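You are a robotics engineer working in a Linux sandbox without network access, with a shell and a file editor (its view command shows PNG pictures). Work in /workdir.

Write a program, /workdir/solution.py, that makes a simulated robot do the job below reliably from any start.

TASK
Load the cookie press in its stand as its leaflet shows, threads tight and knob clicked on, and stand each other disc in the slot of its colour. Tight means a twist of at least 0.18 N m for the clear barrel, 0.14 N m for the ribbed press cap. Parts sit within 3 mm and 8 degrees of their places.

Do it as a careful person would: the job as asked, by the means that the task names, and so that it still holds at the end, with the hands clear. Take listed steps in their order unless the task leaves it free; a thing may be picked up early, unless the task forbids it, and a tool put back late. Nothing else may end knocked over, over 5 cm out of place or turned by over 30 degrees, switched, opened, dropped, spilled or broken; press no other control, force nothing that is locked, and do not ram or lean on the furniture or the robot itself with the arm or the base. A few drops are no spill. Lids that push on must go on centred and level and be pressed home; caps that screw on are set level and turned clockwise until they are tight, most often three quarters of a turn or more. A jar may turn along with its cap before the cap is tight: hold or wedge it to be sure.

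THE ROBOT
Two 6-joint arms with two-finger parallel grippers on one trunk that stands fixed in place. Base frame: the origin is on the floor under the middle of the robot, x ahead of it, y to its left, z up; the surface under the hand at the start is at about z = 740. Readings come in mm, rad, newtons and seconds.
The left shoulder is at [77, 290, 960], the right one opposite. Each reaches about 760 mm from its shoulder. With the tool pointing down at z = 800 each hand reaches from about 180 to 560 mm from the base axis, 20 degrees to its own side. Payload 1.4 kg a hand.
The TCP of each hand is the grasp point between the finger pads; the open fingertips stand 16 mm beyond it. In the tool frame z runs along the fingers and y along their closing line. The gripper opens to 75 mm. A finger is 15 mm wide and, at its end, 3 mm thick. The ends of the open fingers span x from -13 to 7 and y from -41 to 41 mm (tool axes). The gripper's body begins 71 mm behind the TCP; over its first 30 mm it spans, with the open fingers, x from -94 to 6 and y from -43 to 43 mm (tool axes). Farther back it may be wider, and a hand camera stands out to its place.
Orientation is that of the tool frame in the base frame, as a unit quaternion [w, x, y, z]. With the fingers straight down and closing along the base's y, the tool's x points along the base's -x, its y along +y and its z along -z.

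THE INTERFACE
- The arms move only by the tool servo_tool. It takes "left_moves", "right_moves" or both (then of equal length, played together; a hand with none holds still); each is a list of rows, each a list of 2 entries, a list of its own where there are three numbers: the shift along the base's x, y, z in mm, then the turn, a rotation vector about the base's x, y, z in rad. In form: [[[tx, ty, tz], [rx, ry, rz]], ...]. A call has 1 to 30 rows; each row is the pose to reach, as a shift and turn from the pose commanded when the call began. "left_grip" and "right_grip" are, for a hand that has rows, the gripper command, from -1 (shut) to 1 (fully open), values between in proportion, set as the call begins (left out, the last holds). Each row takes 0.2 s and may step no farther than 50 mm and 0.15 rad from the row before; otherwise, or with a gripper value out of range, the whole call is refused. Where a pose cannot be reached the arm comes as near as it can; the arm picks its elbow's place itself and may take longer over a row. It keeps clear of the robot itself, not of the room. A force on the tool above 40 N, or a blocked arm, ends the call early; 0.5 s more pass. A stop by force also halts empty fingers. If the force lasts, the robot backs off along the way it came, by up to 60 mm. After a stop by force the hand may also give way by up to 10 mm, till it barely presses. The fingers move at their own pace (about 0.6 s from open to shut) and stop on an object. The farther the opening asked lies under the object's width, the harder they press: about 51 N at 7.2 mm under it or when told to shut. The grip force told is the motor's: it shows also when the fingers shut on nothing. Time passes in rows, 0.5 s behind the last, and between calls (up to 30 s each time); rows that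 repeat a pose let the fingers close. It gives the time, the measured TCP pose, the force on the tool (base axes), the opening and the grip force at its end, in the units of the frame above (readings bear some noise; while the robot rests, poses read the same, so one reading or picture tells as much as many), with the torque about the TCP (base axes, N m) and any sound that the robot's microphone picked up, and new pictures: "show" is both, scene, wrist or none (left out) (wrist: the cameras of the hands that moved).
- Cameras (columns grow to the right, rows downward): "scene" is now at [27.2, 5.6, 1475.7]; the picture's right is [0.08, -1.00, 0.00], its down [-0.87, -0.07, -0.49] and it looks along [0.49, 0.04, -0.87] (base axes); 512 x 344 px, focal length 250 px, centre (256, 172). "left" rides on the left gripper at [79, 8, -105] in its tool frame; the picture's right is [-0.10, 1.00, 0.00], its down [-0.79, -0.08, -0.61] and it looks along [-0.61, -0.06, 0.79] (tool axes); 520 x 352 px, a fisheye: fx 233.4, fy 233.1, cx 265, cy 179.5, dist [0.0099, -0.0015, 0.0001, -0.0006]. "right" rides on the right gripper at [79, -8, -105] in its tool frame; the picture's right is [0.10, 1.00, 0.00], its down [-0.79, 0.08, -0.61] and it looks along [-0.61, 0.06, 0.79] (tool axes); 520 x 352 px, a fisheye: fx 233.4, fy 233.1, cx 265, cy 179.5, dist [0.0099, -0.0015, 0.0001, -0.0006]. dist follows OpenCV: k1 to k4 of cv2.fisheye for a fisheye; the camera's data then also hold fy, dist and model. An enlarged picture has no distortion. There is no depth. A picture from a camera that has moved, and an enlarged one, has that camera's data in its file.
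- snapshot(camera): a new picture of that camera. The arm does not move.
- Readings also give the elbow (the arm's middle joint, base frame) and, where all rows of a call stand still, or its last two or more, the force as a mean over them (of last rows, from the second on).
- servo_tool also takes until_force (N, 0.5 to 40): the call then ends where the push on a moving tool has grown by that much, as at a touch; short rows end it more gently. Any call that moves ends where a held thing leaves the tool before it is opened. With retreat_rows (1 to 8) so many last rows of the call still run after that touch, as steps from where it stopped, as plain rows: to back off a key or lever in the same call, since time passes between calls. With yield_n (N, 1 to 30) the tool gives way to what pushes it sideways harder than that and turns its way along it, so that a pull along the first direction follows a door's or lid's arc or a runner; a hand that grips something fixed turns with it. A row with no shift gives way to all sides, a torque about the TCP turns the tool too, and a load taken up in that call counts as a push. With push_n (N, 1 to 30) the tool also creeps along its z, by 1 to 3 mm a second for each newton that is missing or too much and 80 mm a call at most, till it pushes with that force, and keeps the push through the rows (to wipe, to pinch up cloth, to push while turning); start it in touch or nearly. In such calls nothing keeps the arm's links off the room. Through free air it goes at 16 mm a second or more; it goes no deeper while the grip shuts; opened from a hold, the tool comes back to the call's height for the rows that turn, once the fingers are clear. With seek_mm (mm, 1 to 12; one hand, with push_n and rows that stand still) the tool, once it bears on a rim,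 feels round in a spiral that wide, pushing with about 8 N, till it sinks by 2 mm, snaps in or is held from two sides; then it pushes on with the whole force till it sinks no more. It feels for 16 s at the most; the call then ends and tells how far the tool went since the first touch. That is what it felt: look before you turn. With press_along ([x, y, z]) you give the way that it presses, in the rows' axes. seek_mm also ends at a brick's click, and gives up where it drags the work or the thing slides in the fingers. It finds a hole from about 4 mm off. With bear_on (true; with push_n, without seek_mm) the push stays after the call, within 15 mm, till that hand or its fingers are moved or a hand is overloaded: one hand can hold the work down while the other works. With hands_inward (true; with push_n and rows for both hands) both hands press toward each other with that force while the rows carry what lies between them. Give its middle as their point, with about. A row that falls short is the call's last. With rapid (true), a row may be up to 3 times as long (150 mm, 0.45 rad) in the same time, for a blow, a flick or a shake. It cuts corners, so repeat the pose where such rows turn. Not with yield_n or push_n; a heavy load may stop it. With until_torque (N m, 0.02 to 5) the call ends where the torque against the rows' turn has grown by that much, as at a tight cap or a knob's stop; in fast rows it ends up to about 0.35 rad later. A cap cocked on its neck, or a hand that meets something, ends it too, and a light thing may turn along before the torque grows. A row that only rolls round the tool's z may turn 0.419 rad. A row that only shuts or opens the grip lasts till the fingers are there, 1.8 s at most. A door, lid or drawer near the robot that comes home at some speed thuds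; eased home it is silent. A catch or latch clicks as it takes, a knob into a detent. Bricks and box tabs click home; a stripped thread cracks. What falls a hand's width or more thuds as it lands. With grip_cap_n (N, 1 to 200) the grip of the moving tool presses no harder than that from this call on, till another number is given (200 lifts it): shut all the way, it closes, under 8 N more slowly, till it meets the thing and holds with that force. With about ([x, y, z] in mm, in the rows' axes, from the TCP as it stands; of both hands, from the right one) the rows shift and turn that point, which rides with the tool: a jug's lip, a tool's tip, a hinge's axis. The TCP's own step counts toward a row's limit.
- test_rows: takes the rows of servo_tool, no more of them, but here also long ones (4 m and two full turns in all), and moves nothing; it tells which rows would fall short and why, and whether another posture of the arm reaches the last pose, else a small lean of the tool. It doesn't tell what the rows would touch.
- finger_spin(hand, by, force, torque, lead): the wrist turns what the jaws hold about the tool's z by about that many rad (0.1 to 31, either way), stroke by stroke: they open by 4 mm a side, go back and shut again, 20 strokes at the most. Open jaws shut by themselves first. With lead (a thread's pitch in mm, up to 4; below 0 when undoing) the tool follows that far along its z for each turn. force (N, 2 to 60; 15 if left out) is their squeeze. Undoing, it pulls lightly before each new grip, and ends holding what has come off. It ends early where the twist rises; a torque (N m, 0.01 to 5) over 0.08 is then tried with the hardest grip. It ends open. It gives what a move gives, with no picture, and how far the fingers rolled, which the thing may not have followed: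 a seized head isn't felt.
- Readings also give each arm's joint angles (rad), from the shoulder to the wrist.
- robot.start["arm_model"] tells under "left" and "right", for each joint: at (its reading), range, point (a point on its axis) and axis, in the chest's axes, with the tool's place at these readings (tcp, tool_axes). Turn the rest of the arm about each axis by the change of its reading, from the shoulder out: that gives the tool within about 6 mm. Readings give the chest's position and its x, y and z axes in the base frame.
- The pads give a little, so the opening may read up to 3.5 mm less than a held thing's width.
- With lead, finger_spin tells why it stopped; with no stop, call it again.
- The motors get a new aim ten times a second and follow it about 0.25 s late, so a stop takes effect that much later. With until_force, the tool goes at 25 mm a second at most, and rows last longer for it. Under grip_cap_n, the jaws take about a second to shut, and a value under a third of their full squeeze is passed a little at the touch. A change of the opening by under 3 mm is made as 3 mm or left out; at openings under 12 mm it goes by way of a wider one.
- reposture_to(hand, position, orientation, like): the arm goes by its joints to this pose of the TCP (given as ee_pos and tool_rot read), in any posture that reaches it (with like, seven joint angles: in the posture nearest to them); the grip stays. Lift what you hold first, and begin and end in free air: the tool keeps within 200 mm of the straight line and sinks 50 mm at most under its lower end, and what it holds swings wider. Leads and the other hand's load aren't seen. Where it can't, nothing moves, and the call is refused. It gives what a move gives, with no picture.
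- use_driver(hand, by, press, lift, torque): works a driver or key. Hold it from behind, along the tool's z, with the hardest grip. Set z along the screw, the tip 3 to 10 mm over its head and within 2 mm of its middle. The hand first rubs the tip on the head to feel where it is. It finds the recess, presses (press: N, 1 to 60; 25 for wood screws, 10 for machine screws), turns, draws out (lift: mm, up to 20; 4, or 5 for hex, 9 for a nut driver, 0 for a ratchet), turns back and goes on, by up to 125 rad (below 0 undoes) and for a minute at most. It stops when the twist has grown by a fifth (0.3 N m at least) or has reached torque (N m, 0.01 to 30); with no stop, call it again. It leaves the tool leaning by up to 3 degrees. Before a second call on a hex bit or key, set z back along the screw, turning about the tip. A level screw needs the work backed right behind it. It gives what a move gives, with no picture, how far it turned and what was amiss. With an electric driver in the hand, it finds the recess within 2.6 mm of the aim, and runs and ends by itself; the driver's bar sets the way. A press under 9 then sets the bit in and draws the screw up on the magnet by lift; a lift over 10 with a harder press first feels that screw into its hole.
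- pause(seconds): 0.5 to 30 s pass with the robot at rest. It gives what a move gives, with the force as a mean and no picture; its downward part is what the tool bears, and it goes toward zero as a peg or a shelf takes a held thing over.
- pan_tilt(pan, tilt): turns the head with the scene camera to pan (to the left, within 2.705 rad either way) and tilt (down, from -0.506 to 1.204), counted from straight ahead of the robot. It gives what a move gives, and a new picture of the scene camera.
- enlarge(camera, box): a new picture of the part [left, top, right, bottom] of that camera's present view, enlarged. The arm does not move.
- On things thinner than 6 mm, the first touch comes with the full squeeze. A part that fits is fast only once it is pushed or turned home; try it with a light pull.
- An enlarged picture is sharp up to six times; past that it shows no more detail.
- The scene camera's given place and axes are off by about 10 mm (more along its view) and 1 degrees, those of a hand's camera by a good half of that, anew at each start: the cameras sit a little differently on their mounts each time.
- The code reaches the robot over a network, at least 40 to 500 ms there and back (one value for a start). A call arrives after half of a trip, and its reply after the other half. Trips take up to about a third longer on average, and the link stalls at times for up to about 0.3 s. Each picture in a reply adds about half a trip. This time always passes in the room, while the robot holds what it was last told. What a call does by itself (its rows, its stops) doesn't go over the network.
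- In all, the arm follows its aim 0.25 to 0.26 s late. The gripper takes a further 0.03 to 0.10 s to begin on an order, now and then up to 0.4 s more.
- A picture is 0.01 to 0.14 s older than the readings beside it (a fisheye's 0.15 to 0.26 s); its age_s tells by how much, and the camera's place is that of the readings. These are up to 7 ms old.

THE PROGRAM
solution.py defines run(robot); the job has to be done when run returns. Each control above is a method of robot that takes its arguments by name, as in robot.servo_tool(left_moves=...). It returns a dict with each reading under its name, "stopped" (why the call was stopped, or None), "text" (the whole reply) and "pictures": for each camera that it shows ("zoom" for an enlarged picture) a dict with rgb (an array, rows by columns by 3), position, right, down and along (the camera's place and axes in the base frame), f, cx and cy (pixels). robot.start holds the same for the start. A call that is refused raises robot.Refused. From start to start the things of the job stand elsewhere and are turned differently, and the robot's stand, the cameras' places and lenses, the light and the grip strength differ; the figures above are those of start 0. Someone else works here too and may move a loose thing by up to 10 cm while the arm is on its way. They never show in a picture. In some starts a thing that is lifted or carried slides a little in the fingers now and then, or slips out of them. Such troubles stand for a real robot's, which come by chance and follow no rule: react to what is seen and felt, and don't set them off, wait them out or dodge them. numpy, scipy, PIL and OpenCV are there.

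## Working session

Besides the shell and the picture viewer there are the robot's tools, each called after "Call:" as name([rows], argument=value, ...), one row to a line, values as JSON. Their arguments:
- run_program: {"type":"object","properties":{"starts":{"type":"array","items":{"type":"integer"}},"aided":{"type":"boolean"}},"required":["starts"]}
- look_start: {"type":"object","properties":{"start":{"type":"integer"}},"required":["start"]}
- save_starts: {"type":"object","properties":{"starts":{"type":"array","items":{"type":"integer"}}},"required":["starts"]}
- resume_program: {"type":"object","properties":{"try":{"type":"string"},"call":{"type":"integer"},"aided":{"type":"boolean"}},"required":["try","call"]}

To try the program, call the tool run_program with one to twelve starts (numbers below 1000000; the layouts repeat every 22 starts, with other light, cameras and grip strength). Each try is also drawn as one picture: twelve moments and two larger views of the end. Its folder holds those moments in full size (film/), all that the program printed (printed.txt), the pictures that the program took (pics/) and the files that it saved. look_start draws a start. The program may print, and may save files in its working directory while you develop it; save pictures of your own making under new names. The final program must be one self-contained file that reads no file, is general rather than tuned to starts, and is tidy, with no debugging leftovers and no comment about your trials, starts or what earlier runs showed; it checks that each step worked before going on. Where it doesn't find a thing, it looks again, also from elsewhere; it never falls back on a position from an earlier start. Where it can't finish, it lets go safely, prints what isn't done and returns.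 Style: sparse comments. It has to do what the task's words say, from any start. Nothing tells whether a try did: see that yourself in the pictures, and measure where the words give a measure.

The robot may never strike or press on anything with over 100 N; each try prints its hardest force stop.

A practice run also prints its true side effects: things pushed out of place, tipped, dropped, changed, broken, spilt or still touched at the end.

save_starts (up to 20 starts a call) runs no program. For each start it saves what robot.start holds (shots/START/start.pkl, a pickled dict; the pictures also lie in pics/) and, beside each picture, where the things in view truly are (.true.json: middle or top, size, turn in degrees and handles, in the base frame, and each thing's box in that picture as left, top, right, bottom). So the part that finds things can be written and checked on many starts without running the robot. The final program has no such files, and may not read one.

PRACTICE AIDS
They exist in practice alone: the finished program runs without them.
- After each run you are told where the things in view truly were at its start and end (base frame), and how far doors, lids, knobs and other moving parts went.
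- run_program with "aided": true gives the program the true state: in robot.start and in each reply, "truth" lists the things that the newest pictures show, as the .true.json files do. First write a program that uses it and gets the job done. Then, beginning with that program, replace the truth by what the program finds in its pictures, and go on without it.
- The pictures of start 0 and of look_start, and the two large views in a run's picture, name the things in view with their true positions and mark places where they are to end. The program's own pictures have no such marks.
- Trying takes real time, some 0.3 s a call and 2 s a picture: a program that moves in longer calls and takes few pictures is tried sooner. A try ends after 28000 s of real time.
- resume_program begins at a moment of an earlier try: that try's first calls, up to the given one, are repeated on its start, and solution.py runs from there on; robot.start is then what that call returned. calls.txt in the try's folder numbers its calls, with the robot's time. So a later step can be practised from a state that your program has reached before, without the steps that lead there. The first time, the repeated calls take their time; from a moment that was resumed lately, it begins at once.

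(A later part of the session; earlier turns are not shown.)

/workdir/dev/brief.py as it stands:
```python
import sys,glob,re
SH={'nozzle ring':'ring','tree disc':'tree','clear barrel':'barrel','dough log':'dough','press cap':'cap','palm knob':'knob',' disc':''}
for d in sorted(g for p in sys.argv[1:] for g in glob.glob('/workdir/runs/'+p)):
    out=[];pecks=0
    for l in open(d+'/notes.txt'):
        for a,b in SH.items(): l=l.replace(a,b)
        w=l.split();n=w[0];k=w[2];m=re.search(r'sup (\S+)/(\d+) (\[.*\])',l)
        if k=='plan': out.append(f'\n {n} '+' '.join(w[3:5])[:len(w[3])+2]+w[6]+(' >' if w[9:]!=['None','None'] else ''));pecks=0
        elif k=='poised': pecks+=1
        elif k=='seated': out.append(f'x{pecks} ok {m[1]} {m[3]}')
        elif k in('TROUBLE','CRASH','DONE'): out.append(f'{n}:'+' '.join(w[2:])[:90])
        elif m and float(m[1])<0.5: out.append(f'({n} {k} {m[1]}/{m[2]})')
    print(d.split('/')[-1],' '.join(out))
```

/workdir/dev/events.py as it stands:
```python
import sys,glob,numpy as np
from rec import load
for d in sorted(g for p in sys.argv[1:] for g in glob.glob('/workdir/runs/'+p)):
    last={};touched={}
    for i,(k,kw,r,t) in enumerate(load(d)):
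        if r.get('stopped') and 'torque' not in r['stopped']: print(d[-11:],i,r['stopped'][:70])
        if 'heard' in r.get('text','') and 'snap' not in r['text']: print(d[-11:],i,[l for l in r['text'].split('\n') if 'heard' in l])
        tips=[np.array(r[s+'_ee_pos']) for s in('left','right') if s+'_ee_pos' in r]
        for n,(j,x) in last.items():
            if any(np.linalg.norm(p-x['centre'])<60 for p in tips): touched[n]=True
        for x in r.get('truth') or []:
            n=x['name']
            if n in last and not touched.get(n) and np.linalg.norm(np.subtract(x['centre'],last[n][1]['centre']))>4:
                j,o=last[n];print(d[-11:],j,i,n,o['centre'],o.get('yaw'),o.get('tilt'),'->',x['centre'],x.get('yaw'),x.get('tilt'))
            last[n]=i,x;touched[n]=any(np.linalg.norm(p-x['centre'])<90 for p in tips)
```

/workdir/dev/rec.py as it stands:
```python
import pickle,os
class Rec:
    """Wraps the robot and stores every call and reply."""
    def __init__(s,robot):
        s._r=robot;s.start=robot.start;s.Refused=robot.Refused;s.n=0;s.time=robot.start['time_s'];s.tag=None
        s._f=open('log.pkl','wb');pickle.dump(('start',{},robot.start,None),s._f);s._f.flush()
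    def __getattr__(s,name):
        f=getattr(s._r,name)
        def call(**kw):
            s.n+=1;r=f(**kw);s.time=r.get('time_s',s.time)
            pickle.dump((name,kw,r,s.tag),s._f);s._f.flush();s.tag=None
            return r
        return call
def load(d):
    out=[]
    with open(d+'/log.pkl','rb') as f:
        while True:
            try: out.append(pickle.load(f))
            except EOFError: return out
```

Call:
run_program(starts=[23,24,25,28,29,31,35,37,38,39,40,41], aided=true)

```text
start 23: the program ran to its end; ended at 680 s after 407 calls; force stops 0; side effects: cp knob is still touched; picture: runs/025_start23/film.png
truly, at the start (base frame, mm): slate press stand middle [618.0, 102.0, 755.0], turned -101.0 degrees; nozzle ring middle [450.0, -41.0, 750.0], turned -143.0 degrees; tree disc middle [493.0, 98.0, 759.0], turned -77.0 degrees; chilled dough log middle [440.0, -289.0, 765.0], turned -23.0 degrees; press piston middle [525.0, -321.0, 779.0], turned -174.0 degrees; star disc middle [561.0, -223.0, 769.0], turned -3.0 degrees; heart disc middle [564.0, -151.0, 769.0], turned -3.0 degrees; fish disc middle [559.0, -259.0, 769.0], turned -3.0 degrees; shell disc middle [563.0, -187.0, 769.0], turned -3.0 degrees; clear barrel middle [392.0, 191.0, 764.0], turned -120.0 degrees; ribbed press cap middle [708.0, -199.0, 748.0], turned 1.0 degrees; black palm knob middle [567.0, -389.0, 754.0], turned -61.0 degrees; disc rest middle [493.0, 98.0, 749.0], turned 103.0 degrees; white disc holder middle [562.0, -205.0, 749.0], turned -93.0 degrees; dough coaster middle [475.0, -435.0, 742.0], turned 90.0 degrees; purple lead middle [465.0, 320.0, 742.0]
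truly, at the end (base frame, mm): slate press stand middle [618.0, 102.0, 755.0], turned -101.0 degrees; nozzle ring middle [634.0, 186.0, 772.0], turned -102.0 degrees; tree disc middle [635.0, 186.0, 770.0], turned -86.0 degrees; chilled dough log middle [635.0, 187.0, 797.0], turned 41.0 degrees; press piston middle [635.0, 185.0, 861.0], turned -110.0 degrees; star disc middle [561.0, -223.0, 769.0], turned -3.0 degrees; heart disc middle [564.0, -151.0, 769.0], turned -3.0 degrees; fish disc middle [559.0, -259.0, 769.0], turned -3.0 degrees; shell disc middle [563.0, -187.0, 769.0], turned -3.0 degrees; clear barrel middle [634.0, 186.0, 819.0], turned 158.0 degrees; ribbed press cap middle [634.0, 186.0, 864.0], turned 19.0 degrees; black palm knob middle [635.0, 185.0, 902.0], turned 19.0 degrees; purple work lamp middle [670.0, 295.0, 784.0], turned -90.0 degrees; purple round plug middle [563.0, 294.0, 746.0], turned -90.0 degrees; disc rest middle [493.0, 98.0, 749.0], turned 103.0 degrees; white battery fan middle [670.0, 370.0, 795.0], turned -90.0 degrees
stopped in row 4 (left hand): the arm was blocked; the commanded pose is now the measured one

start 24: the program ran to its end; ended at 678 s after 366 calls; force stops 0; side effects: none; picture: runs/025_start24/film.png
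truly, at the start (base frame, mm): slate press stand middle [457.0, -82.0, 755.0], turned -92.0 degrees; nozzle ring middle [632.0, -14.0, 750.0], turned 91.0 degrees; tree disc middle [419.0, 124.0, 759.0], turned -82.0 degrees; chilled dough log middle [478.0, -300.0, 765.0], turned 39.0 degrees; press piston middle [324.0, -203.0, 779.0], turned 142.0 degrees; heart disc middle [574.0, -94.0, 769.0], turned -1.0 degrees; shell disc middle [574.0, -130.0, 769.0], turned -1.0 degrees; clear barrel middle [507.0, 128.0, 764.0], turned 61.0 degrees; ribbed press cap middle [559.0, -388.0, 748.0], turned -123.0 degrees; black palm knob middle [382.0, -283.0, 754.0], turned 31.0 degrees; disc rest middle [419.0, 124.0, 749.0], turned 98.0 degrees; dough coaster middle [425.0, -385.0, 742.0], turned 90.0 degrees; purple lead middle [415.0, 370.0, 742.0]; white disc holder middle [574.0, -148.0, 749.0], turned -91.0 degrees
truly, at the end (base frame, mm): slate press stand middle [457.0, -82.0, 755.0], turned -92.0 degrees; nozzle ring middle [461.0, 3.0, 772.0], turned 86.0 degrees; tree disc middle [462.0, 3.0, 770.0], turned -103.0 degrees; chilled dough log middle [461.0, 2.0, 797.0], turned 65.0 degrees; press piston middle [461.0, 3.0, 861.0], turned 169.0 degrees; star disc middle [458.0, -88.0, 772.0], turned -3.0 degrees; heart disc middle [456.0, -123.0, 772.0], turned 178.0 degrees; fish disc middle [453.0, -157.0, 772.0], turned 178.0 degrees; shell disc middle [453.0, -192.0, 772.0], turned 178.0 degrees; clear barrel middle [461.0, 3.0, 819.0], turned 52.0 degrees; ribbed press cap middle [461.0, 3.0, 864.0], turned -68.0 degrees; black palm knob middle [461.0, 3.0, 902.0], turned 74.0 degrees; blue lead middle [415.0, 486.0, 742.0]; dough coaster middle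 [425.0, -385.0, 742.0], turned 90.0 degrees; purple lead middle [415.0, 370.0, 742.0]

start 25: the program ran to its end; ended at 748 s after 382 calls; force stops 0; side effects: none; picture: runs/025_start25/film.png
truly, at the start (base frame, mm): slate press stand middle [459.0, 58.0, 755.0], turned -100.0 degrees; nozzle ring middle [291.0, 251.0, 750.0], turned -148.0 degrees; tree disc middle [394.0, 386.0, 759.0], turned -117.0 degrees; chilled dough log middle [488.0, -206.0, 765.0], turned -76.0 degrees; press piston middle [335.0, 103.0, 779.0], turned 54.0 degrees; star disc middle [591.0, 43.0, 769.0], turned 0.0 degrees; heart disc middle [591.0, 115.0, 769.0], turned 0.0 degrees; fish disc middle [590.0, 7.0, 769.0], turned 0.0 degrees; shell disc middle [591.0, 79.0, 769.0], turned 0.0 degrees; clear barrel middle [518.0, 286.0, 764.0], turned 176.0 degrees; ribbed press cap middle [312.0, -11.0, 748.0], turned 163.0 degrees; black palm knob middle [380.0, -157.0, 754.0], turned 125.0 degrees; dough coaster middle [375.0, -235.0, 742.0], turned 90.0 degrees; disc rest middle [394.0, 386.0, 749.0], turned 63.0 degrees; white disc holder middle [591.0, 61.0, 749.0], turned -90.0 degrees; purple lead middle [365.0, 520.0, 742.0]
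truly, at the end (base frame, mm): slate press stand middle [459.0, 58.0, 755.0], turned -100.0 degrees; nozzle ring middle [475.0, 141.0, 772.0], turned 138.0 degrees; tree disc middle [475.0, 142.0, 770.0], turned -101.0 degrees; chilled dough log middle [476.0, 141.0, 797.0], turned -60.0 degrees; press piston middle [475.0, 141.0, 861.0], turned 56.0 degrees; star disc middle [460.0, 53.0, 772.0], turned 170.0 degrees; heart disc middle [451.0, 19.0, 772.0], turned 170.0 degrees; fish disc middle [447.0, -16.0, 772.0], turned 170.0 degrees; shell disc middle [440.0, -50.0, 772.0], turned 170.0 degrees; clear barrel middle [475.0, 141.0, 819.0], turned 68.0 degrees; ribbed press cap middle [475.0, 141.0, 864.0], turned 175.0 degrees; black palm knob middle [475.0, 141.0, 902.0], turned 158.0 degrees; purple lead middle [365.0, 520.0, 742.0]; disc rest middle [394.0, 386.0, 749.0], turned 63.0 degrees; blue lead middle [364.0, 636.0, 742.0]; dough coaster middle [375.0, -235.0, 742.0], turned 90.0 degrees

start 28: the program ran to its end; ended at 651 s after 384 calls; force stops 0; side effects: none; picture: runs/025_start28/film.png
truly, at the start (base frame, mm): slate press stand middle [448.0, -150.0, 755.0], turned -93.0 degrees; nozzle ring middle [324.0, -14.0, 750.0], turned 34.0 degrees; tree disc middle [350.0, 206.0, 759.0], turned -116.0 degrees; chilled dough log middle [320.0, -195.0, 765.0], turned -165.0 degrees; press piston middle [341.0, -303.0, 779.0], turned -100.0 degrees; star disc middle [581.0, -178.0, 769.0], turned 7.0 degrees; heart disc middle [572.0, -106.0, 769.0], turned 7.0 degrees; fish disc middle [586.0, -214.0, 769.0], turned 7.0 degrees; shell disc middle [577.0, -142.0, 769.0], turned 7.0 degrees; clear barrel middle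 [472.0, 122.0, 764.0], turned 169.0 degrees; ribbed press cap middle [477.0, -403.0, 748.0], turned -170.0 degrees; black palm knob middle [616.0, -412.0, 754.0], turned 51.0 degrees; disc rest middle [350.0, 206.0, 749.0], turned 64.0 degrees; dough coaster middle [375.0, -435.0, 742.0], turned 90.0 degrees; purple lead middle [365.0, 320.0, 742.0]; white disc holder middle [579.0, -160.0, 749.0], turned -83.0 degrees
truly, at the end (base frame, mm): slate press stand middle [448.0, -150.0, 755.0], turned -93.0 degrees; nozzle ring middle [453.0, -65.0, 772.0], turned 25.0 degrees; chilled dough log middle [452.0, -66.0, 797.0], turned -169.0 degrees; press piston middle [453.0, -65.0, 861.0], turned -76.0 degrees; star disc middle [447.0, -155.0, 772.0], turned -3.0 degrees; heart disc middle [445.0, -190.0, 772.0], turned 177.0 degrees; fish disc middle [445.0, -225.0, 772.0], turned 177.0 degrees; shell disc middle [441.0, -259.0, 772.0], turned 177.0 degrees; clear barrel middle [453.0, -65.0, 819.0], turned -167.0 degrees; ribbed press cap middle [453.0, -65.0, 864.0], turned -138.0 degrees; black palm knob middle [453.0, -65.0, 902.0], turned 92.0 degrees; dough coaster middle [375.0, -435.0, 742.0], turned 90.0 degrees; blue lead middle [365.0, 436.0, 742.0]; purple lead middle [365.0, 320.0, 742.0]; blue flat plug middle [462.0, 462.0, 745.0], turned -90.0 degrees; white round plug middle [463.0, 527.0, 746.0], turned -90.0 degrees

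start 29: the program ran to its end; ended at 795 s after 401 calls; force stops 0; side effects: none; picture: runs/025_start29/film.png
truly, at the start (base frame, mm): slate press stand middle [399.0, 39.0, 755.0], turned -87.0 degrees; nozzle ring middle [273.0, 59.0, 750.0], turned -146.0 degrees; tree disc middle [369.0, 247.0, 759.0], turned -127.0 degrees; chilled dough log middle [396.0, -309.0, 765.0], turned 180.0 degrees; press piston middle [238.0, -211.0, 779.0], turned 96.0 degrees; star disc middle [516.0, -30.0, 769.0], turned -7.0 degrees; heart disc middle [525.0, 42.0, 769.0], turned -7.0 degrees; fish disc middle [512.0, -66.0, 769.0], turned -7.0 degrees; shell disc middle [521.0, 6.0, 769.0], turned -7.0 degrees; clear barrel middle [572.0, 159.0, 764.0], turned 86.0 degrees; ribbed press cap middle [432.0, -159.0, 748.0], turned -163.0 degrees; black palm knob middle [350.0, -186.0, 754.0], turned 140.0 degrees; disc rest middle [369.0, 247.0, 749.0], turned 53.0 degrees; dough coaster middle [325.0, -285.0, 742.0], turned 90.0 degrees; white disc holder middle [519.0, -12.0, 749.0], turned -97.0 degrees; purple round plug middle [413.0, 444.0, 746.0], turned -90.0 degrees
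truly, at the end (base frame, mm): slate press stand middle [400.0, 39.0, 755.0], turned -87.0 degrees; nozzle ring middle [395.0, 124.0, 772.0], turned -148.0 degrees; tree disc middle [395.0, 124.0, 770.0], turned -141.0 degrees; chilled dough log middle [395.0, 124.0, 797.0], turned -120.0 degrees; press piston middle [395.0, 124.0, 861.0], turned 159.0 degrees; star disc middle [399.0, 34.0, 772.0], turned 3.0 degrees; heart disc middle [401.0, -1.0, 772.0], turned -177.0 degrees; fish disc middle [405.0, -36.0, 772.0], turned -177.0 degrees; shell disc middle [407.0, -71.0, 772.0], turned -177.0 degrees; clear barrel middle [395.0, 124.0, 819.0], turned -128.0 degrees; ribbed press cap middle [395.0, 124.0, 864.0], turned -132.0 degrees; black palm knob middle [395.0, 124.0, 902.0], turned 173.0 degrees; purple lead middle [315.0, 470.0, 742.0]; blue lead middle [314.0, 586.0, 742.0]; dough coaster middle [325.0, -285.0, 742.0], turned 90.0 degrees; purple round plug middle [413.0, 444.0, 746.0], turned -90.0 degrees

start 31: the program ran to its end; ended at 631 s after 390 calls; force stops 0; side effects: none; picture: runs/025_start31/film.png
truly, at the start (base frame, mm): slate press stand middle [457.0, 56.0, 755.0], turned 53.0 degrees; nozzle ring middle [515.0, 260.0, 750.0], turned -94.0 degrees; tree disc middle [425.0, 320.0, 759.0], turned -90.0 degrees; chilled dough log middle [355.0, -310.0, 765.0], turned 148.0 degrees; press piston middle [467.0, -130.0, 779.0], turned -165.0 degrees; star disc middle [632.0, 40.0, 769.0], turned 3.0 degrees; heart disc middle [628.0, 112.0, 769.0], turned 3.0 degrees; fish disc middle [634.0, 4.0, 769.0], turned 3.0 degrees; shell disc middle [630.0, 76.0, 769.0], turned 3.0 degrees; clear barrel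 middle [338.0, 333.0, 764.0], turned 54.0 degrees; ribbed press cap middle [588.0, -275.0, 748.0], turned 38.0 degrees; black palm knob middle [634.0, -126.0, 754.0], turned -167.0 degrees; dough coaster middle [425.0, -285.0, 742.0], turned 90.0 degrees; disc rest middle [425.0, 320.0, 749.0], turned 90.0 degrees; white disc holder middle [631.0, 58.0, 749.0], turned -87.0 degrees; purple lead middle [415.0, 470.0, 742.0]
truly, at the end (base frame, mm): slate press stand middle [457.0, 56.0, 755.0], turned 53.0 degrees; nozzle ring middle [406.0, -12.0, 772.0], turned -129.0 degrees; tree disc middle [405.0, -12.0, 770.0], turned -146.0 degrees; chilled dough log middle [406.0, -11.0, 797.0], turned 176.0 degrees; press piston middle [406.0, -12.0, 861.0], turned -158.0 degrees; star disc middle [461.0, 59.0, 772.0], turned 143.0 degrees; heart disc middle [482.0, 87.0, 772.0], turned 143.0 degrees; fish disc middle [502.0, 116.0, 772.0], turned 143.0 degrees; shell disc middle [524.0, 143.0, 772.0], turned 144.0 degrees; clear barrel middle [406.0, -12.0, 819.0], turned 116.0 degrees; ribbed press cap middle [406.0, -12.0, 864.0], turned 73.0 degrees; black palm knob middle [406.0, -12.0, 902.0], turned -145.0 degrees; purple lead middle [415.0, 470.0, 742.0]; blue lead middle [415.0, 586.0, 742.0]; disc rest middle [425.0, 320.0, 749.0], turned 90.0 degrees; dough coaster middle [425.0, -285.0, 742.0], turned 90.0 degrees

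start 35: the program ran to its end; ended at 714 s after 397 calls; force stops 0; side effects: none; picture: runs/025_start35/film.png
truly, at the start (base frame, mm): slate press stand middle [421.0, -9.0, 755.0], turned -83.0 degrees; nozzle ring middle [285.0, 311.0, 750.0], turned -60.0 degrees; tree disc middle [274.0, 199.0, 759.0], turned -59.0 degrees; chilled dough log middle [466.0, -194.0, 765.0], turned -77.0 degrees; press piston middle [610.0, -347.0, 779.0], turned -67.0 degrees; star disc middle [548.0, -115.0, 769.0], turned 1.0 degrees; heart disc middle [546.0, -43.0, 769.0], turned 1.0 degrees; fish disc middle [549.0, -151.0, 769.0], turned 1.0 degrees; shell disc middle [547.0, -79.0, 769.0], turned 1.0 degrees; clear barrel middle [438.0, 252.0, 764.0], turned -16.0 degrees; ribbed press cap middle [267.0, -108.0, 748.0], turned 33.0 degrees; black palm knob middle [291.0, -193.0, 754.0], turned -16.0 degrees; disc rest middle [274.0, 199.0, 749.0], turned 121.0 degrees; dough coaster middle [325.0, -335.0, 742.0], turned 90.0 degrees; white disc holder middle [548.0, -97.0, 749.0], turned -89.0 degrees; purple round plug middle [413.0, 394.0, 746.0], turned -90.0 degrees
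truly, at the end (base frame, mm): slate press stand middle [422.0, -9.0, 755.0], turned -83.0 degrees; nozzle ring middle [411.0, 75.0, 772.0], turned -145.0 degrees; tree disc middle [411.0, 76.0, 770.0], turned -56.0 degrees; chilled dough log middle [411.0, 75.0, 797.0], turned -71.0 degrees; press piston middle [411.0, 75.0, 861.0], turned -19.0 degrees; heart disc middle [427.0, -49.0, 772.0], turned -173.0 degrees; fish disc middle [431.0, -83.0, 772.0], turned -173.0 degrees; shell disc middle [436.0, -118.0, 772.0], turned -173.0 degrees; clear barrel middle [411.0, 75.0, 819.0], turned 162.0 degrees; ribbed press cap middle [411.0, 75.0, 864.0], turned 52.0 degrees; black palm knob middle [411.0, 75.0, 902.0], turned 20.0 degrees; purple lead middle [315.0, 420.0, 742.0]; blue lead middle [314.0, 536.0, 742.0]; dough coaster middle [325.0, -335.0, 742.0], turned 90.0 degrees; blue round plug middle [413.0, 510.0, 746.0], turned -90.0 degrees; purple flat plug middle [412.0, 446.0, 745.0], turned -90.0 degrees

start 37: the program ran to its end; ended at 814 s after 476 calls; force stops 0; side effects: none; picture: runs/025_start37/film.png
truly, at the start (base frame, mm): slate press stand middle [405.0, 15.0, 755.0], turned -90.0 degrees; nozzle ring middle [522.0, 163.0, 750.0], turned 11.0 degrees; tree disc middle [444.0, 370.0, 759.0], turned -91.0 degrees; chilled dough log middle [457.0, -205.0, 765.0], turned -154.0 degrees; press piston middle [349.0, -212.0, 779.0], turned -101.0 degrees; heart disc middle [510.0, 77.0, 769.0], turned -4.0 degrees; fish disc middle [503.0, -31.0, 769.0], turned -4.0 degrees; shell disc middle [508.0, 41.0, 769.0], turned -4.0 degrees; clear barrel middle [390.0, 223.0, 764.0], turned 174.0 degrees; ribbed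 press cap middle [285.0, 96.0, 748.0], turned 103.0 degrees; black palm knob middle [608.0, -249.0, 754.0], turned -66.0 degrees; dough coaster middle [325.0, -285.0, 742.0], turned 90.0 degrees; white disc holder middle [507.0, 23.0, 749.0], turned -94.0 degrees; disc rest middle [444.0, 370.0, 749.0], turned 89.0 degrees; purple round plug middle [413.0, 444.0, 746.0], turned -90.0 degrees; purple lead middle [315.0, 470.0, 742.0]
truly, at the end (base frame, mm): slate press stand middle [405.0, 15.0, 755.0], turned -90.0 degrees; nozzle ring middle [405.0, 100.0, 772.0], turned 29.0 degrees; tree disc middle [405.0, 101.0, 770.0], turned -47.0 degrees; chilled dough log middle [406.0, 100.0, 797.0], turned -142.0 degrees; press piston middle [406.0, 100.0, 861.0], turned -73.0 degrees; star disc middle [406.0, 10.0, 772.0], turned -180.0 degrees; heart disc middle [406.0, -26.0, 772.0], turned 179.0 degrees; fish disc middle [406.0, -60.0, 772.0], turned 180.0 degrees; shell disc middle [406.0, -95.0, 772.0], turned 179.0 degrees; clear barrel middle [405.0, 100.0, 819.0], turned 75.0 degrees; ribbed press cap middle [405.0, 100.0, 864.0], turned 145.0 degrees; black palm knob middle [406.0, 100.0, 902.0], turned -23.0 degrees; purple lead middle [315.0, 470.0, 742.0]; blue lead middle [314.0, 586.0, 742.0]; dough coaster middle [325.0, -285.0, 742.0], turned 90.0 degrees; purple round plug middle [413.0, 444.0, 746.0], turned -90.0 degrees

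start 38: the program ran to its end; ended at 588 s after 313 calls; force stops 0; side effects: none; picture: runs/025_start38/film.png
truly, at the start (base frame, mm): slate press stand middle [418.0, -34.0, 755.0], turned -83.0 degrees; nozzle ring middle [572.0, 207.0, 750.0], turned 158.0 degrees; tree disc middle [325.0, 281.0, 759.0], turned -97.0 degrees; chilled dough log middle [300.0, -304.0, 765.0], turned -165.0 degrees; press piston middle [583.0, -154.0, 779.0], turned -134.0 degrees; star disc middle [581.0, -35.0, 769.0], turned 32.0 degrees; heart disc middle [543.0, 25.0, 769.0], turned 32.0 degrees; fish disc middle [601.0, -66.0, 769.0], turned 32.0 degrees; shell disc middle [562.0, -5.0, 769.0], turned 32.0 degrees; clear barrel middle [470.0, 287.0, 764.0], turned 121.0 degrees; ribbed press cap middle [572.0, -293.0, 748.0], turned 49.0 degrees; black palm knob middle [453.0, -354.0, 754.0], turned 3.0 degrees; disc rest middle [325.0, 281.0, 749.0], turned 83.0 degrees; dough coaster middle [375.0, -335.0, 742.0], turned 90.0 degrees; purple lead middle [365.0, 420.0, 742.0]; purple round plug middle [463.0, 394.0, 746.0], turned -90.0 degrees
truly, at the end (base frame, mm): slate press stand middle [418.0, -34.0, 755.0], turned -83.0 degrees; nozzle ring middle [479.0, 296.0, 750.0], turned 1.0 degrees; tree disc middle [480.0, 296.0, 748.0], turned 136.0 degrees; chilled dough log middle [300.0, -304.0, 765.0], turned -165.0 degrees; press piston middle [583.0, -154.0, 779.0], turned -134.0 degrees; star disc middle [581.0, -35.0, 769.0], turned 32.0 degrees; heart disc middle [543.0, 25.0, 769.0], turned 32.0 degrees; fish disc middle [601.0, -66.0, 769.0], turned 32.0 degrees; shell disc middle [562.0, -5.0, 769.0], turned 32.0 degrees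; clear barrel middle [479.0, 296.0, 803.0], turned 44.0 degrees; ribbed press cap middle [572.0, -293.0, 748.0], turned 49.0 degrees; black palm knob middle [453.0, -354.0, 754.0], turned 3.0 degrees; purple work lamp middle [570.0, 395.0, 784.0], turned -90.0 degrees; purple flat plug middle [462.0, 446.0, 745.0], turned -90.0 degrees; disc rest middle [325.0, 281.0, 749.0], turned 83.0 degrees; purple lead middle [365.0, 420.0, 742.0]
the clear barrel is not where it was

start 39: the program ran to its end; ended at 849 s after 446 calls; force stops 0; side effects: none; picture: runs/025_start39/film.png
truly, at the start (base frame, mm): slate press stand middle [414.0, -34.0, 755.0], turned -80.0 degrees; nozzle ring middle [281.0, 72.0, 750.0], turned -170.0 degrees; tree disc middle [393.0, 339.0, 759.0], turned -75.0 degrees; chilled dough log middle [222.0, -254.0, 765.0], turned 179.0 degrees; press piston middle [294.0, -198.0, 779.0], turned -171.0 degrees; star disc middle [542.0, 52.0, 769.0], turned 0.0 degrees; heart disc middle [542.0, 124.0, 769.0], turned 0.0 degrees; fish disc middle [542.0, 16.0, 769.0], turned 0.0 degrees; shell disc middle [542.0, 88.0, 769.0], turned 0.0 degrees; clear barrel middle [294.0, 237.0, 764.0], turned -12.0 degrees; ribbed press cap middle [450.0, -247.0, 748.0], turned -145.0 degrees; black palm knob middle [297.0, -63.0, 754.0], turned 95.0 degrees; dough coaster middle [325.0, -285.0, 742.0], turned 90.0 degrees; disc rest middle [393.0, 339.0, 749.0], turned 105.0 degrees; white disc holder middle [542.0, 70.0, 749.0], turned -90.0 degrees; purple round plug middle [413.0, 444.0, 746.0], turned -90.0 degrees
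truly, at the end (base frame, mm): slate press stand middle [414.0, -34.0, 755.0], turned -80.0 degrees; nozzle ring middle [398.0, 49.0, 772.0], turned -141.0 degrees; tree disc middle [398.0, 50.0, 770.0], turned -96.0 degrees; chilled dough log middle [399.0, 49.0, 797.0], turned -71.0 degrees; press piston middle [399.0, 49.0, 861.0], turned -177.0 degrees; star disc middle [415.0, -39.0, 772.0], turned 11.0 degrees; heart disc middle [420.0, -73.0, 772.0], turned 11.0 degrees; fish disc middle [427.0, -108.0, 772.0], turned -170.0 degrees; shell disc middle [435.0, -143.0, 772.0], turned -170.0 degrees; clear barrel middle [398.0, 49.0, 819.0], turned 132.0 degrees; ribbed press cap middle [398.0, 49.0, 864.0], turned -105.0 degrees; black palm knob middle [399.0, 49.0, 902.0], turned 121.0 degrees; purple lead middle [315.0, 470.0, 742.0]; blue lead middle [315.0, 586.0, 742.0]; dough coaster middle [325.0, -285.0, 742.0], turned 90.0 degrees; purple round plug middle [413.0, 444.0, 746.0], turned -90.0 degrees

start 40: the program ran to its end; ended at 651 s after 408 calls; force stops 0; side effects: none; picture: runs/025_start40/film.png
truly, at the start (base frame, mm): slate press stand middle [427.0, -10.0, 755.0], turned -89.0 degrees; nozzle ring middle [315.0, 97.0, 750.0], turned 78.0 degrees; tree disc middle [331.0, 282.0, 759.0], turned -100.0 degrees; chilled dough log middle [318.0, -231.0, 765.0], turned 155.0 degrees; press piston middle [599.0, -262.0, 779.0], turned 99.0 degrees; star disc middle [581.0, -55.0, 769.0], turned 21.0 degrees; heart disc middle [555.0, 13.0, 769.0], turned 21.0 degrees; fish disc middle [594.0, -88.0, 769.0], turned 21.0 degrees; shell disc middle [568.0, -21.0, 769.0], turned 21.0 degrees; clear barrel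 middle [516.0, 272.0, 764.0], turned 15.0 degrees; ribbed press cap middle [570.0, -184.0, 748.0], turned 168.0 degrees; black palm knob middle [425.0, -240.0, 754.0], turned -55.0 degrees; disc rest middle [331.0, 282.0, 749.0], turned 80.0 degrees; purple round plug middle [463.0, 394.0, 746.0], turned -90.0 degrees; purple lead middle [365.0, 420.0, 742.0]; dough coaster middle [375.0, -335.0, 742.0], turned 90.0 degrees
truly, at the end (base frame, mm): slate press stand middle [428.0, -10.0, 755.0], turned -89.0 degrees; nozzle ring middle [426.0, 75.0, 772.0], turned 29.0 degrees; tree disc middle [426.0, 76.0, 770.0], turned -133.0 degrees; chilled dough log middle [426.0, 75.0, 797.0], turned 170.0 degrees; star disc middle [427.0, -15.0, 772.0], turned 1.0 degrees; heart disc middle [427.0, -50.0, 772.0], turned -179.0 degrees; fish disc middle [428.0, -84.0, 772.0], turned -179.0 degrees; shell disc middle [428.0, -120.0, 772.0], turned -179.0 degrees; clear barrel middle [426.0, 75.0, 819.0], turned 148.0 degrees; ribbed press cap middle [426.0, 75.0, 864.0], turned -164.0 degrees; black palm knob middle [426.0, 75.0, 902.0], turned -25.0 degrees; purple lead middle [365.0, 420.0, 742.0]; blue lead middle [364.0, 536.0, 742.0]; dough coaster middle [375.0, -335.0, 742.0], turned 90.0 degrees; disc rest middle [331.0, 282.0, 749.0], turned 80.0 degrees; purple flat plug middle [462.0, 446.0, 745.0], turned -90.0 degrees

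start 41: the program ran to its end; ended at 539 s after 253 calls; force stops 0; side effects: none; picture: runs/025_start41/film.png
truly, at the start (base frame, mm): slate press stand middle [453.0, -152.0, 755.0], turned -100.0 degrees; nozzle ring middle [592.0, 27.0, 750.0], turned -130.0 degrees; tree disc middle [331.0, 100.0, 759.0], turned -83.0 degrees; chilled dough log middle [317.0, -215.0, 765.0], turned 68.0 degrees; press piston middle [548.0, -342.0, 779.0], turned 2.0 degrees; star disc middle [601.0, -148.0, 769.0], turned 10.0 degrees; heart disc middle [589.0, -77.0, 769.0], turned 10.0 degrees; fish disc middle [607.0, -183.0, 769.0], turned 10.0 degrees; shell disc middle [595.0, -112.0, 769.0], turned 10.0 degrees; clear barrel middle [569.0, 155.0, 764.0], turned 88.0 degrees; ribbed press cap middle [530.0, -430.0, 748.0], turned 138.0 degrees; black palm knob middle [331.0, -279.0, 754.0], turned -82.0 degrees; disc rest middle [331.0, 100.0, 749.0], turned 97.0 degrees; purple lead middle [365.0, 320.0, 742.0]; purple round plug middle [463.0, 294.0, 746.0], turned -90.0 degrees; dough coaster middle [375.0, -435.0, 742.0], turned 90.0 degrees
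truly, at the end (base frame, mm): slate press stand middle [453.0, -152.0, 755.0], turned -100.0 degrees; nozzle ring middle [468.0, -68.0, 772.0], turned -162.0 degrees; tree disc middle [468.0, -68.0, 770.0], turned -112.0 degrees; chilled dough log middle [410.0, -184.0, 781.0], turned 160.0 degrees; press piston middle [548.0, -342.0, 779.0], turned 2.0 degrees; star disc middle [601.0, -148.0, 769.0], turned -153.0 degrees; heart disc middle [433.0, -259.0, 772.0], turned 170.0 degrees; fish disc middle [607.0, -183.0, 769.0], turned -131.0 degrees; shell disc middle [595.0, -112.0, 769.0], turned -161.0 degrees; clear barrel middle [468.0, -68.0, 819.0], turned 112.0 degrees; ribbed press cap middle [530.0, -430.0, 748.0], turned 138.0 degrees; black palm knob middle [331.0, -279.0, 754.0], turned -82.0 degrees; blue lead middle [365.0, 436.0, 742.0]; dough coaster middle [375.0, -435.0, 742.0], turned 90.0 degrees; purple lead middle [365.0, 320.0, 742.0]; blue flat plug middle [462.0, 462.0, 745.0], turned -90.0 degrees
the dough log is not in sight
```

```bash
cd /workdir && . dev/env && python3 dev/brief.py '025_*' | awk '/^025/ || /TROUBLE|CRASH|\(|x[2-9]/' | cut -c1-220; python3 dev/events.py '025_*' | cut -c1-200
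```

```text
025_start23 
 311 knob l38 370:TROUBLE stopped in row 4 (left hand): the arm was blocked; the commanded pose is now the m 
 378 knob l44 387:TROUBLE stopped in row 4 (left hand): the arm was blocked; the commanded pose is now the m 
 395 knob l44 407:TROUBLE stopped in row 4 (left hand): the arm was blocked; the commanded pose is now the m 407:CRASH Trouble('stopped in row 4 (left hand): the arm was blocked; the commanded pose is no
025_start24 
 43 tree l16 x1 ok 0.77 [0.8 -0.2 -0.4|-1.5 -1.9 -0.0] (71 barrel 0.04/3) 71:TROUBLE the barrel is not where it was 
 144 dough r24 (154 stand 0.47/169) (154 stand 0.49/177) (156 stand 0.49/173) (156 stand 0.49/172) x1 ok 0.46 [-0.4 -1.8 0.7|-0.7 0.4 0.0] 
 162 piston r24 x2 ok 0.64 [0.4 0.4 0.3|-0.3 0.2 0.0] 
025_start25 
 173 dough r52 (183 stand 0.49/134) (185 stand 0.42/122) (194 stand 0.49/96) (194 stand 0.49/96) x1 ok 0.63 [0.9 -0.5 0.4|0.0 -0.1 0.0] 
 334 shell l0 (343 stand 0.48/43) x1 ok 1.00 [-0.1 0.1 -0.8|0.2 -0.1 0.3] 
025_start28 
 103 barrel r16 (106 barrel 0.43/80) x1 ok 0.62 [-0.0 1.1 -1.0|0.5 -0.2 0.0] 
025_start29 
 82 barrel r62 > (93 held 0.44/65) 
 150 dough r32 (172 stand 0.42/100) (172 stand 0.42/103) x1 ok 0.48 [-1.3 -0.1 0.8|0.5 -0.7 -0.0] 
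 172 piston l32 (175 piston 0.44/60) x1 ok 0.72 [0.6 -0.3 -0.4|-0.2 -0.2 0.0] 
025_start31 
 18 ring l8 x2 ok 0.90 [0.3 -0.3 -0.7|-0.2 -0.1 0.1] 
 77 barrel l62 > (86 held 0.48/72) 
 91 barrel r8 x2 ok 0.66 [-0.2 0.6 -0.7|0.3 -0.0 0.0] 
 152 dough r16 (154 dough 0.11/14) 154:TROUBLE the dough is not where it was 
 181 piston r16 x2 ok 0.68 [0.1 0.4 -0.2|0.3 -0.0 -0.0] 
025_start35 
 18 ring l0 x2 ok 0.87 [0.3 -0.3 -0.5|-0.3 -0.1 0.0] 
 99 barrel l8 (101 barrel 0.48/90) 109:TROUBLE stopped in row 6 (left hand): the held thing left the tool; the commanded pose is  
 336 fish r0 338:TROUBLE the fish is not where it was 
 343 fish r0 345:TROUBLE the fish is not where it was 
025_start37 
 18 ring l8 x2 ok 0.90 [0.4 0.0 -0.7|0.1 -0.1 0.1] 
 192 dough r32 200:TROUBLE stopped in row 4 (right hand): the held thing left the tool; the commanded pose is 
 299 knob r32 x3 ok 0.78 [-0.5 -1.3 0.5|0.1 0.4 0.0] 
 369 star l0 x1 ok 0.79 [-0.2 -0.0 -3.0|-0.7 0.0 -0.9] 395:TROUBLE the star is not in its seat 
025_start38 
 75 barrel l62 > (84 held 0.43/63) 
 89 barrel l8 (98 held 0.31/55) (100 held 0.30/53) (110 held 0.24/40) (120 held 0.26/43) (130 held 0.35/62) (140 held 0.30/53) (150 held 0.27/50) (160 held 0.28/52) (169 held 0.23/40) (179 held 0.20/34) (189 held 0.18/33
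 202 barrel l8 (204 held 0.24/43) (206 held 0.22/39) (216 held 0.18/33) (226 held 0.23/41) (236 held 0.21/39) 277:TROUBLE the thread of the barrel does not take 
 286 barrel l62 > (306 held 0.39/57) 
 311 barrel l8 (313 barrel 0.29/55) 313:TROUBLE the barrel is not where it was 313:CRASH Trouble('the barrel is not where it was')
025_start39 
 18 ring l0 x5 ok 0.85 [0.3 -0.1 -0.6|-0.3 -0.2 0.1] 
 174 barrel l62 > (183 held 0.49/74) 
025_start40 
 153 dough r24 x2 ok 0.55 [0.2 -0.5 -0.7|-0.1 0.0 0.0] 
 183 piston r32 (185 piston 0.49/66) x2 ok 0.70 [0.6 0.3 0.3|0.5 -0.3 -0.0] 
 268 knob r24 x3 ok 0.88 [-1.1 -1.7 0.8|-0.0 -0.1 -0.0] 
025_start41 
 18 ring l38 x3 ok 0.96 [0.2 -1.2 -0.5|0.0 -0.0 0.7] 
 97 heart r0 > x1 ok 0.80 [-0.7 0.7 -0.8|-0.2 0.0 0.1] 124:TROUBLE no way to take the barrel to its place 
 129 barrel r-46 > (131 barrel 0.37/31) 
 134 barrel r-46 > (137 barrel 0.30/25) 137:TROUBLE the barrel is not where it was 
 161 barrel l62 > (171 held 0.45/66) 
 176 barrel r16 (179 barrel 0.49/93) x2 ok 0.62 [-0.2 0.8 -0.7|0.5 0.0 0.0] 
 236 dough r16 244:TROUBLE stopped in row 9 (right hand): the held thing left the tool; the commanded pose is 250:TROUBLE the dough is not in sight 253:TROUBLE the dough is not in sight 253:CRASH Trouble('the dough is no
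025_start23 370 stopped in row 4 (left hand): the arm was blocked; the commanded pose 
025_start23 387 stopped in row 4 (left hand): the arm was blocked; the commanded pose 
025_start23 407 stopped in row 4 (left hand): the arm was blocked; the commanded pose 
025_start24 43 44 clear barrel [507.0, 128.0, 764.0] 61.0 90 -> [574.0, 88.0, 764.0] -117.0 90
025_start31 152 153 chilled dough log [355.0, -310.0, 765.0] 148.0 0 -> [342.0, -258.0, 765.0] 148.0 0
025_start35 109 stopped in row 6 (left hand): the held thing left the tool; the comman
025_start37 200 stopped in row 4 (right hand): the held thing left the tool; the comma
025_start38 98 99 clear barrel [406.0, 50.0, 835.0] 158.0 1 -> [409.0, 48.0, 830.0] 157.0 2
025_start38 120 121 clear barrel [404.0, 53.0, 830.0] 158.0 7 -> [411.0, 48.0, 827.0] 158.0 5
025_start38 127 128 nozzle ring [408.0, 50.0, 773.0] 97.0 0 -> [408.0, 52.0, 787.0] 97.0 1
025_start38 127 128 tree disc [409.0, 50.0, 771.0] -136.0 0 -> [409.0, 52.0, 785.0] -136.0 1
025_start38 128 129 nozzle ring [408.0, 52.0, 787.0] 97.0 1 -> [408.0, 50.0, 773.0] 97.0 1
025_start38 128 129 tree disc [409.0, 52.0, 785.0] -136.0 1 -> [408.0, 50.0, 771.0] -136.0 1
025_start38 137 138 nozzle ring [408.0, 50.0, 773.0] 97.0 1 -> [408.0, 50.0, 782.0] 97.0 3
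025_start38 137 138 tree disc [409.0, 50.0, 771.0] -136.0 1 -> [409.0, 50.0, 780.0] -136.0 3
025_start38 138 139 nozzle ring [408.0, 50.0, 782.0] 97.0 3 -> [409.0, 50.0, 773.0] 97.0 2
025_start38 138 139 tree disc [409.0, 50.0, 780.0] -136.0 3 -> [409.0, 50.0, 771.0] -136.0 2
025_start38 147 148 nozzle ring [408.0, 49.0, 775.0] 97.0 4 -> [404.0, 54.0, 782.0] 97.0 6
025_start38 147 148 tree disc [409.0, 49.0, 773.0] -136.0 4 -> [405.0, 54.0, 780.0] -135.0 6
025_start38 148 149 nozzle ring [404.0, 54.0, 782.0] 97.0 6 -> [408.0, 51.0, 779.0] 97.0 6
025_start38 148 149 tree disc [405.0, 54.0, 780.0] -135.0 6 -> [409.0, 51.0, 777.0] -135.0 6
025_start38 157 158 nozzle ring [409.0, 50.0, 775.0] 98.0 5 -> [404.0, 55.0, 781.0] 96.0 6
025_start38 157 158 tree disc [409.0, 50.0, 773.0] -134.0 5 -> [405.0, 55.0, 779.0] -136.0 6
025_start38 158 159 nozzle ring [404.0, 55.0, 781.0] 96.0 6 -> [407.0, 53.0, 779.0] 96.0 7
025_start38 166 167 nozzle ring [407.0, 53.0, 779.0] 96.0 8 -> [399.0, 62.0, 782.0] 96.0 11
025_start38 166 167 tree disc [408.0, 53.0, 777.0] -136.0 8 -> [399.0, 62.0, 780.0] -136.0 11
025_start38 167 168 nozzle ring [399.0, 62.0, 782.0] 96.0 11 -> [402.0, 59.0, 780.0] 97.0 12
025_start38 167 168 tree disc [399.0, 62.0, 780.0] -136.0 11 -> [402.0, 59.0, 778.0] -134.0 12
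025_start38 176 177 nozzle ring [402.0, 58.0, 779.0] 97.0 13 -> [394.0, 67.0, 783.0] 97.0 15
025_start38 176 177 tree disc [402.0, 58.0, 777.0] -135.0 13 -> [395.0, 67.0, 781.0] -134.0 15
025_start38 177 178 nozzle ring [394.0, 67.0, 783.0] 97.0 15 -> [399.0, 62.0, 781.0] 101.0 15
025_start38 177 178 tree disc [395.0, 67.0, 781.0] -134.0 15 -> [399.0, 62.0, 779.0] -131.0 15
025_start38 186 187 nozzle ring [399.0, 60.0, 780.0] 101.0 15 -> [389.0, 70.0, 786.0] 100.0 19
025_start38 186 187 tree disc [400.0, 61.0, 778.0] -131.0 15 -> [389.0, 70.0, 784.0] -131.0 19
025_start38 187 188 nozzle ring [389.0, 70.0, 786.0] 100.0 19 -> [396.0, 64.0, 782.0] 103.0 19
025_start38 187 188 tree disc [389.0, 70.0, 784.0] -131.0 19 -> [396.0, 64.0, 780.0] -128.0 19
025_start38 196 197 nozzle ring [397.0, 62.0, 782.0] 105.0 18 -> [384.0, 75.0, 788.0] 104.0 22
025_start38 196 197 tree disc [397.0, 62.0, 780.0] -126.0 18 -> [384.0, 76.0, 786.0] -127.0 22
025_start38 197 198 nozzle ring [384.0, 75.0, 788.0] 104.0 22 -> [383.0, 75.0, 811.0] 104.0 23
025_start38 197 198 tree disc [384.0, 76.0, 786.0] -127.0 22 -> [383.0, 76.0, 809.0] -127.0 23
025_start38 198 199 nozzle ring [383.0, 75.0, 811.0] 104.0 23 -> [115.0, 407.0, 910.0] -153.0 29
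025_start38 198 199 tree disc [383.0, 76.0, 809.0] -127.0 23 -> [114.0, 407.0, 908.0] -22.0 29
025_start38 202 203 nozzle ring [114.0, 406.0, 909.0] -153.0 30 -> [389.0, 70.0, 786.0] 103.0 22
025_start38 202 203 tree disc [114.0, 406.0, 907.0] -21.0 30 -> [389.0, 71.0, 784.0] -127.0 22
025_start38 202 203 clear barrel [123.0, 430.0, 955.0] -95.0 30 -> [403.0, 57.0, 836.0] 159.0 22
025_start38 204 205 clear barrel [403.0, 57.0, 835.0] 159.0 22 -> [406.0, 54.0, 834.0] 159.0 23
025_start38 213 214 nozzle ring [391.0, 68.0, 785.0] 106.0 22 -> [384.0, 75.0, 788.0] 107.0 24
025_start38 213 214 tree disc [391.0, 68.0, 783.0] -125.0 22 -> [384.0, 76.0, 786.0] -124.0 24
025_start38 223 224 nozzle ring [383.0, 73.0, 789.0] 108.0 30 -> [377.0, 79.0, 792.0] 108.0 32
025_start38 223 224 tree disc [383.0, 74.0, 787.0] -122.0 30 -> [377.0, 79.0, 790.0] -122.0 32
025_start38 232 233 nozzle ring [376.0, 79.0, 792.0] 108.0 32 -> [379.0, 77.0, 794.0] 104.0 41
025_start38 233 234 nozzle ring [379.0, 77.0, 794.0] 104.0 41 -> [356.0, 95.0, 800.0] 102.0 46
025_start38 233 234 tree disc [378.0, 78.0, 792.0] -122.0 41 -> [356.0, 96.0, 798.0] -124.0 46
025_start38 234 235 nozzle ring [356.0, 95.0, 800.0] 102.0 46 -> [351.0, 101.0, 794.0] 98.0 53
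025_start38 234 235 tree disc [356.0, 96.0, 798.0] -124.0 46 -> [351.0, 102.0, 792.0] -125.0 53
025_start38 237 238 nozzle ring [351.0, 101.0, 794.0] 98.0 53 -> [343.0, 107.0, 791.0] 92.0 60
025_start38 237 238 tree disc [350.0, 102.0, 792.0] -125.0 53 -> [342.0, 108.0, 789.0] -126.0 60
025_start38 238 239 nozzle ring [343.0, 107.0, 791.0] 92.0 60 -> [336.0, 110.0, 786.0] 91.0 61
025_start38 238 239 tree disc [342.0, 108.0, 789.0] -126.0 60 -> [335.0, 111.0, 784.0] -126.0 61
025_start38 239 240 nozzle ring [336.0, 110.0, 786.0] 91.0 61 -> [339.0, 107.0, 788.0] 91.0 60
025_start38 239 240 tree disc [335.0, 111.0, 784.0] -126.0 61 -> [338.0, 109.0, 786.0] -126.0 60
025_start38 240 241 nozzle ring [339.0, 107.0, 788.0] 91.0 60 -> [450.0, 135.0, 774.0] -18.0 66
025_start38 240 241 tree disc [338.0, 109.0, 786.0] -126.0 60 -> [451.0, 136.0, 772.0] 135.0 66
025_start38 241 242 nozzle ring [450.0, 135.0, 774.0] -18.0 66 -> [360.0, 221.0, 770.0] -8.0 94
025_start38 241 242 tree disc [451.0, 136.0, 772.0] 135.0 66 -> [359.0, 220.0, 769.0] -39.0 98
025_start38 306 307 nozzle ring [456.0, 292.0, 753.0] -2.0 4 -> [473.0, 295.0, 751.0] -1.0 1
025_start38 306 307 tree disc [456.0, 292.0, 751.0] 133.0 4 -> [474.0, 295.0, 749.0] 134.0 1
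025_start41 244 stopped in row 9 (right hand): the held thing left the tool; the comma
025_start41 244 ['heard: thud']
```

```bash
cd /workdir && . dev/env && awk '$1>=345 && $1<=390' runs/025_start23/notes.txt | cut -c1-150 | tail -32; echo; awk '$1>=86 && $1<=131' runs/025_start38/notes.txt | cut -c1-130
```

```text
346   590 held palm knob sup 0.97/61 [-0.1 0.0 0.0|0.0 0.1 0.0]
346   590 stand sup 0.78/262 [-0.1 -0.2 -0.3|0.0 0.0 -0.0]
352   597 poised 0.61 [-0.8 1.2 7.2|-0.1 -0.5 0.1]
353   599 dipped [3.4 0.4 0.3|-0.1 -0.7 0.1] [0.0, 0.4, 3.2]
356   601 held palm knob sup 0.97/61 [-0.0 -0.0 0.0|-0.0 0.1 0.0]
356   601 stand sup 0.79/270 [0.3 0.1 0.2|0.0 -0.0 -0.0]
362   608 poised 0.76 [-0.7 -1.4 11.5|-0.3 -0.7 -0.2]
363   610 dipped [-1.5 -1.2 -9.5|0.1 1.2 -0.2] [-6.7, 1.5, -0.5]
364   611 down [-0.1 -0.4 2.3|0.1 -0.1 0.1] [7.8, -1.5, 1.3] []
365   612 pressed [-1.9 0.1 0.8|0.1 0.2 -0.1] [0.9, -0.8, 1.4] []
366   614 pressed 6 [-1.9 -0.1 -1.4|0.1 0.7 -0.1] [1.9, -0.7, 8.4] []
367   615 pressed 11 [-2.5 0.0 -3.6|0.2 1.0 -0.1] [-0.5, 0.0, 10.8] []
368   617 pressed 15 [-4.1 0.4 -5.7|0.3 1.5 -0.1] [0.9, -1.1, 15.9] []
369   618 pressed 18 [-4.9 0.6 -5.8|0.2 1.3 -0.1] [4.4, -1.4, 16.2] []
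370   620 TROUBLE stopped in row 4 (left hand): the arm was blocked; the commanded pose is now the measured one
378   630 survey {'palm knob': [639.0, 185.0, 902.0], 'star disc': [567.0, -230.0, 769.0], 'heart disc': [571.0, -158.0, 769.0], 'fish disc': [566.0, 
378   630 == save palm knob
378   630 plan palm knob left above 44 1.24 2.68 None None
380   638 stand sup 0.77/105 [0.1 0.1 -0.9|0.0 0.1 0.0]
383   642 at grasp [0.3 -0.6 1.9|0.0 -0.0 -0.1]
384   643 gripped 36.50 36.10 [0.7 -0.7 1.9|0.0 -0.1 -0.1]
385   645 pressed 6 [-1.3 -0.3 -2.4|0.1 0.5 -0.1] [-1.1, -0.2, 4.8] ['stops so far: 1']
386   646 pressed 11 [-3.2 -0.2 -4.7|0.1 0.7 -0.2] [4.3, -1.3, 12.4] ['stops so far: 1']
387   648 TROUBLE stopped in row 4 (left hand): the arm was blocked; the commanded pose is now the measured one

 86   153 set down [6.1 -0.5 6.2|-0.0 -2.1 -0.1]
 89   158 == save clear barrel
 89   158 plan clear barrel left above 8 0.04 0.16 None None
 91   162 clear barrel sup 0.55/104 [2.1 0.4 -2.9|0.2 -0.2 -0.0]
 94   168 at grasp [0.9 0.3 1.8|-0.1 0.0 0.1]
 95   169 gripped 45.80 38.10 [1.5 0.3 1.6|-0.0 -0.1 0.0]
 98   174 slid 47 55
 98   174 held clear barrel sup 0.31/55 [-2.3 2.2 -2.4|-1.6 -0.0 0.0]
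 98   174 stand sup 0.81/191 [0.6 -0.1 1.7|-0.1 -0.1 -0.0]
100   177 slid 39 53
100   177 held clear barrel sup 0.30/53 [-2.2 3.3 -4.2|-1.0 -0.6 -0.1]
100   177 stand sup 0.84/208 [0.2 0.1 0.5|-0.0 -0.0 -0.0]
106   185 poised 1.58 [3.6 -2.6 19.6|-1.8 -2.5 -0.3]
107   188 dipped [4.2 -3.5 17.6|-1.7 -2.2 -0.3] [-5.9, 4.1, 12.0]
110   191 slid 29 40
110   191 held clear barrel sup 0.24/40 [-0.1 -3.0 3.1|2.1 3.7 -0.1]
110   191 stand sup 0.72/200 [-0.4 0.5 -0.1|0.1 0.1 0.1]
116   199 poised 1.09 [2.4 -1.4 16.6|-1.2 -1.3 0.0]
117   202 dipped [1.8 -1.1 14.9|-0.7 -0.5 0.0] [-2.1, 1.1, 9.8]
120   205 slid 33 43
120   205 held clear barrel sup 0.26/43 [-0.5 -0.6 2.7|0.1 0.9 -0.0]
120   205 stand sup 0.73/183 [0.9 -0.0 0.6|-0.0 -0.1 0.0]
126   213 poised 0.82 [3.6 -1.6 15.8|-1.6 -2.2 0.2]
127   216 dipped [-0.9 1.6 12.3|-0.5 -0.5 0.2] [-2.5, 1.2, 8.1]
130   219 slid 50 62
130   219 held clear barrel sup 0.35/62 [-5.3 3.1 -2.5|0.6 0.2 0.0]
130   219 stand sup 0.74/164 [-0.7 -0.6 -0.2|-0.0 0.1 -0.1]
```

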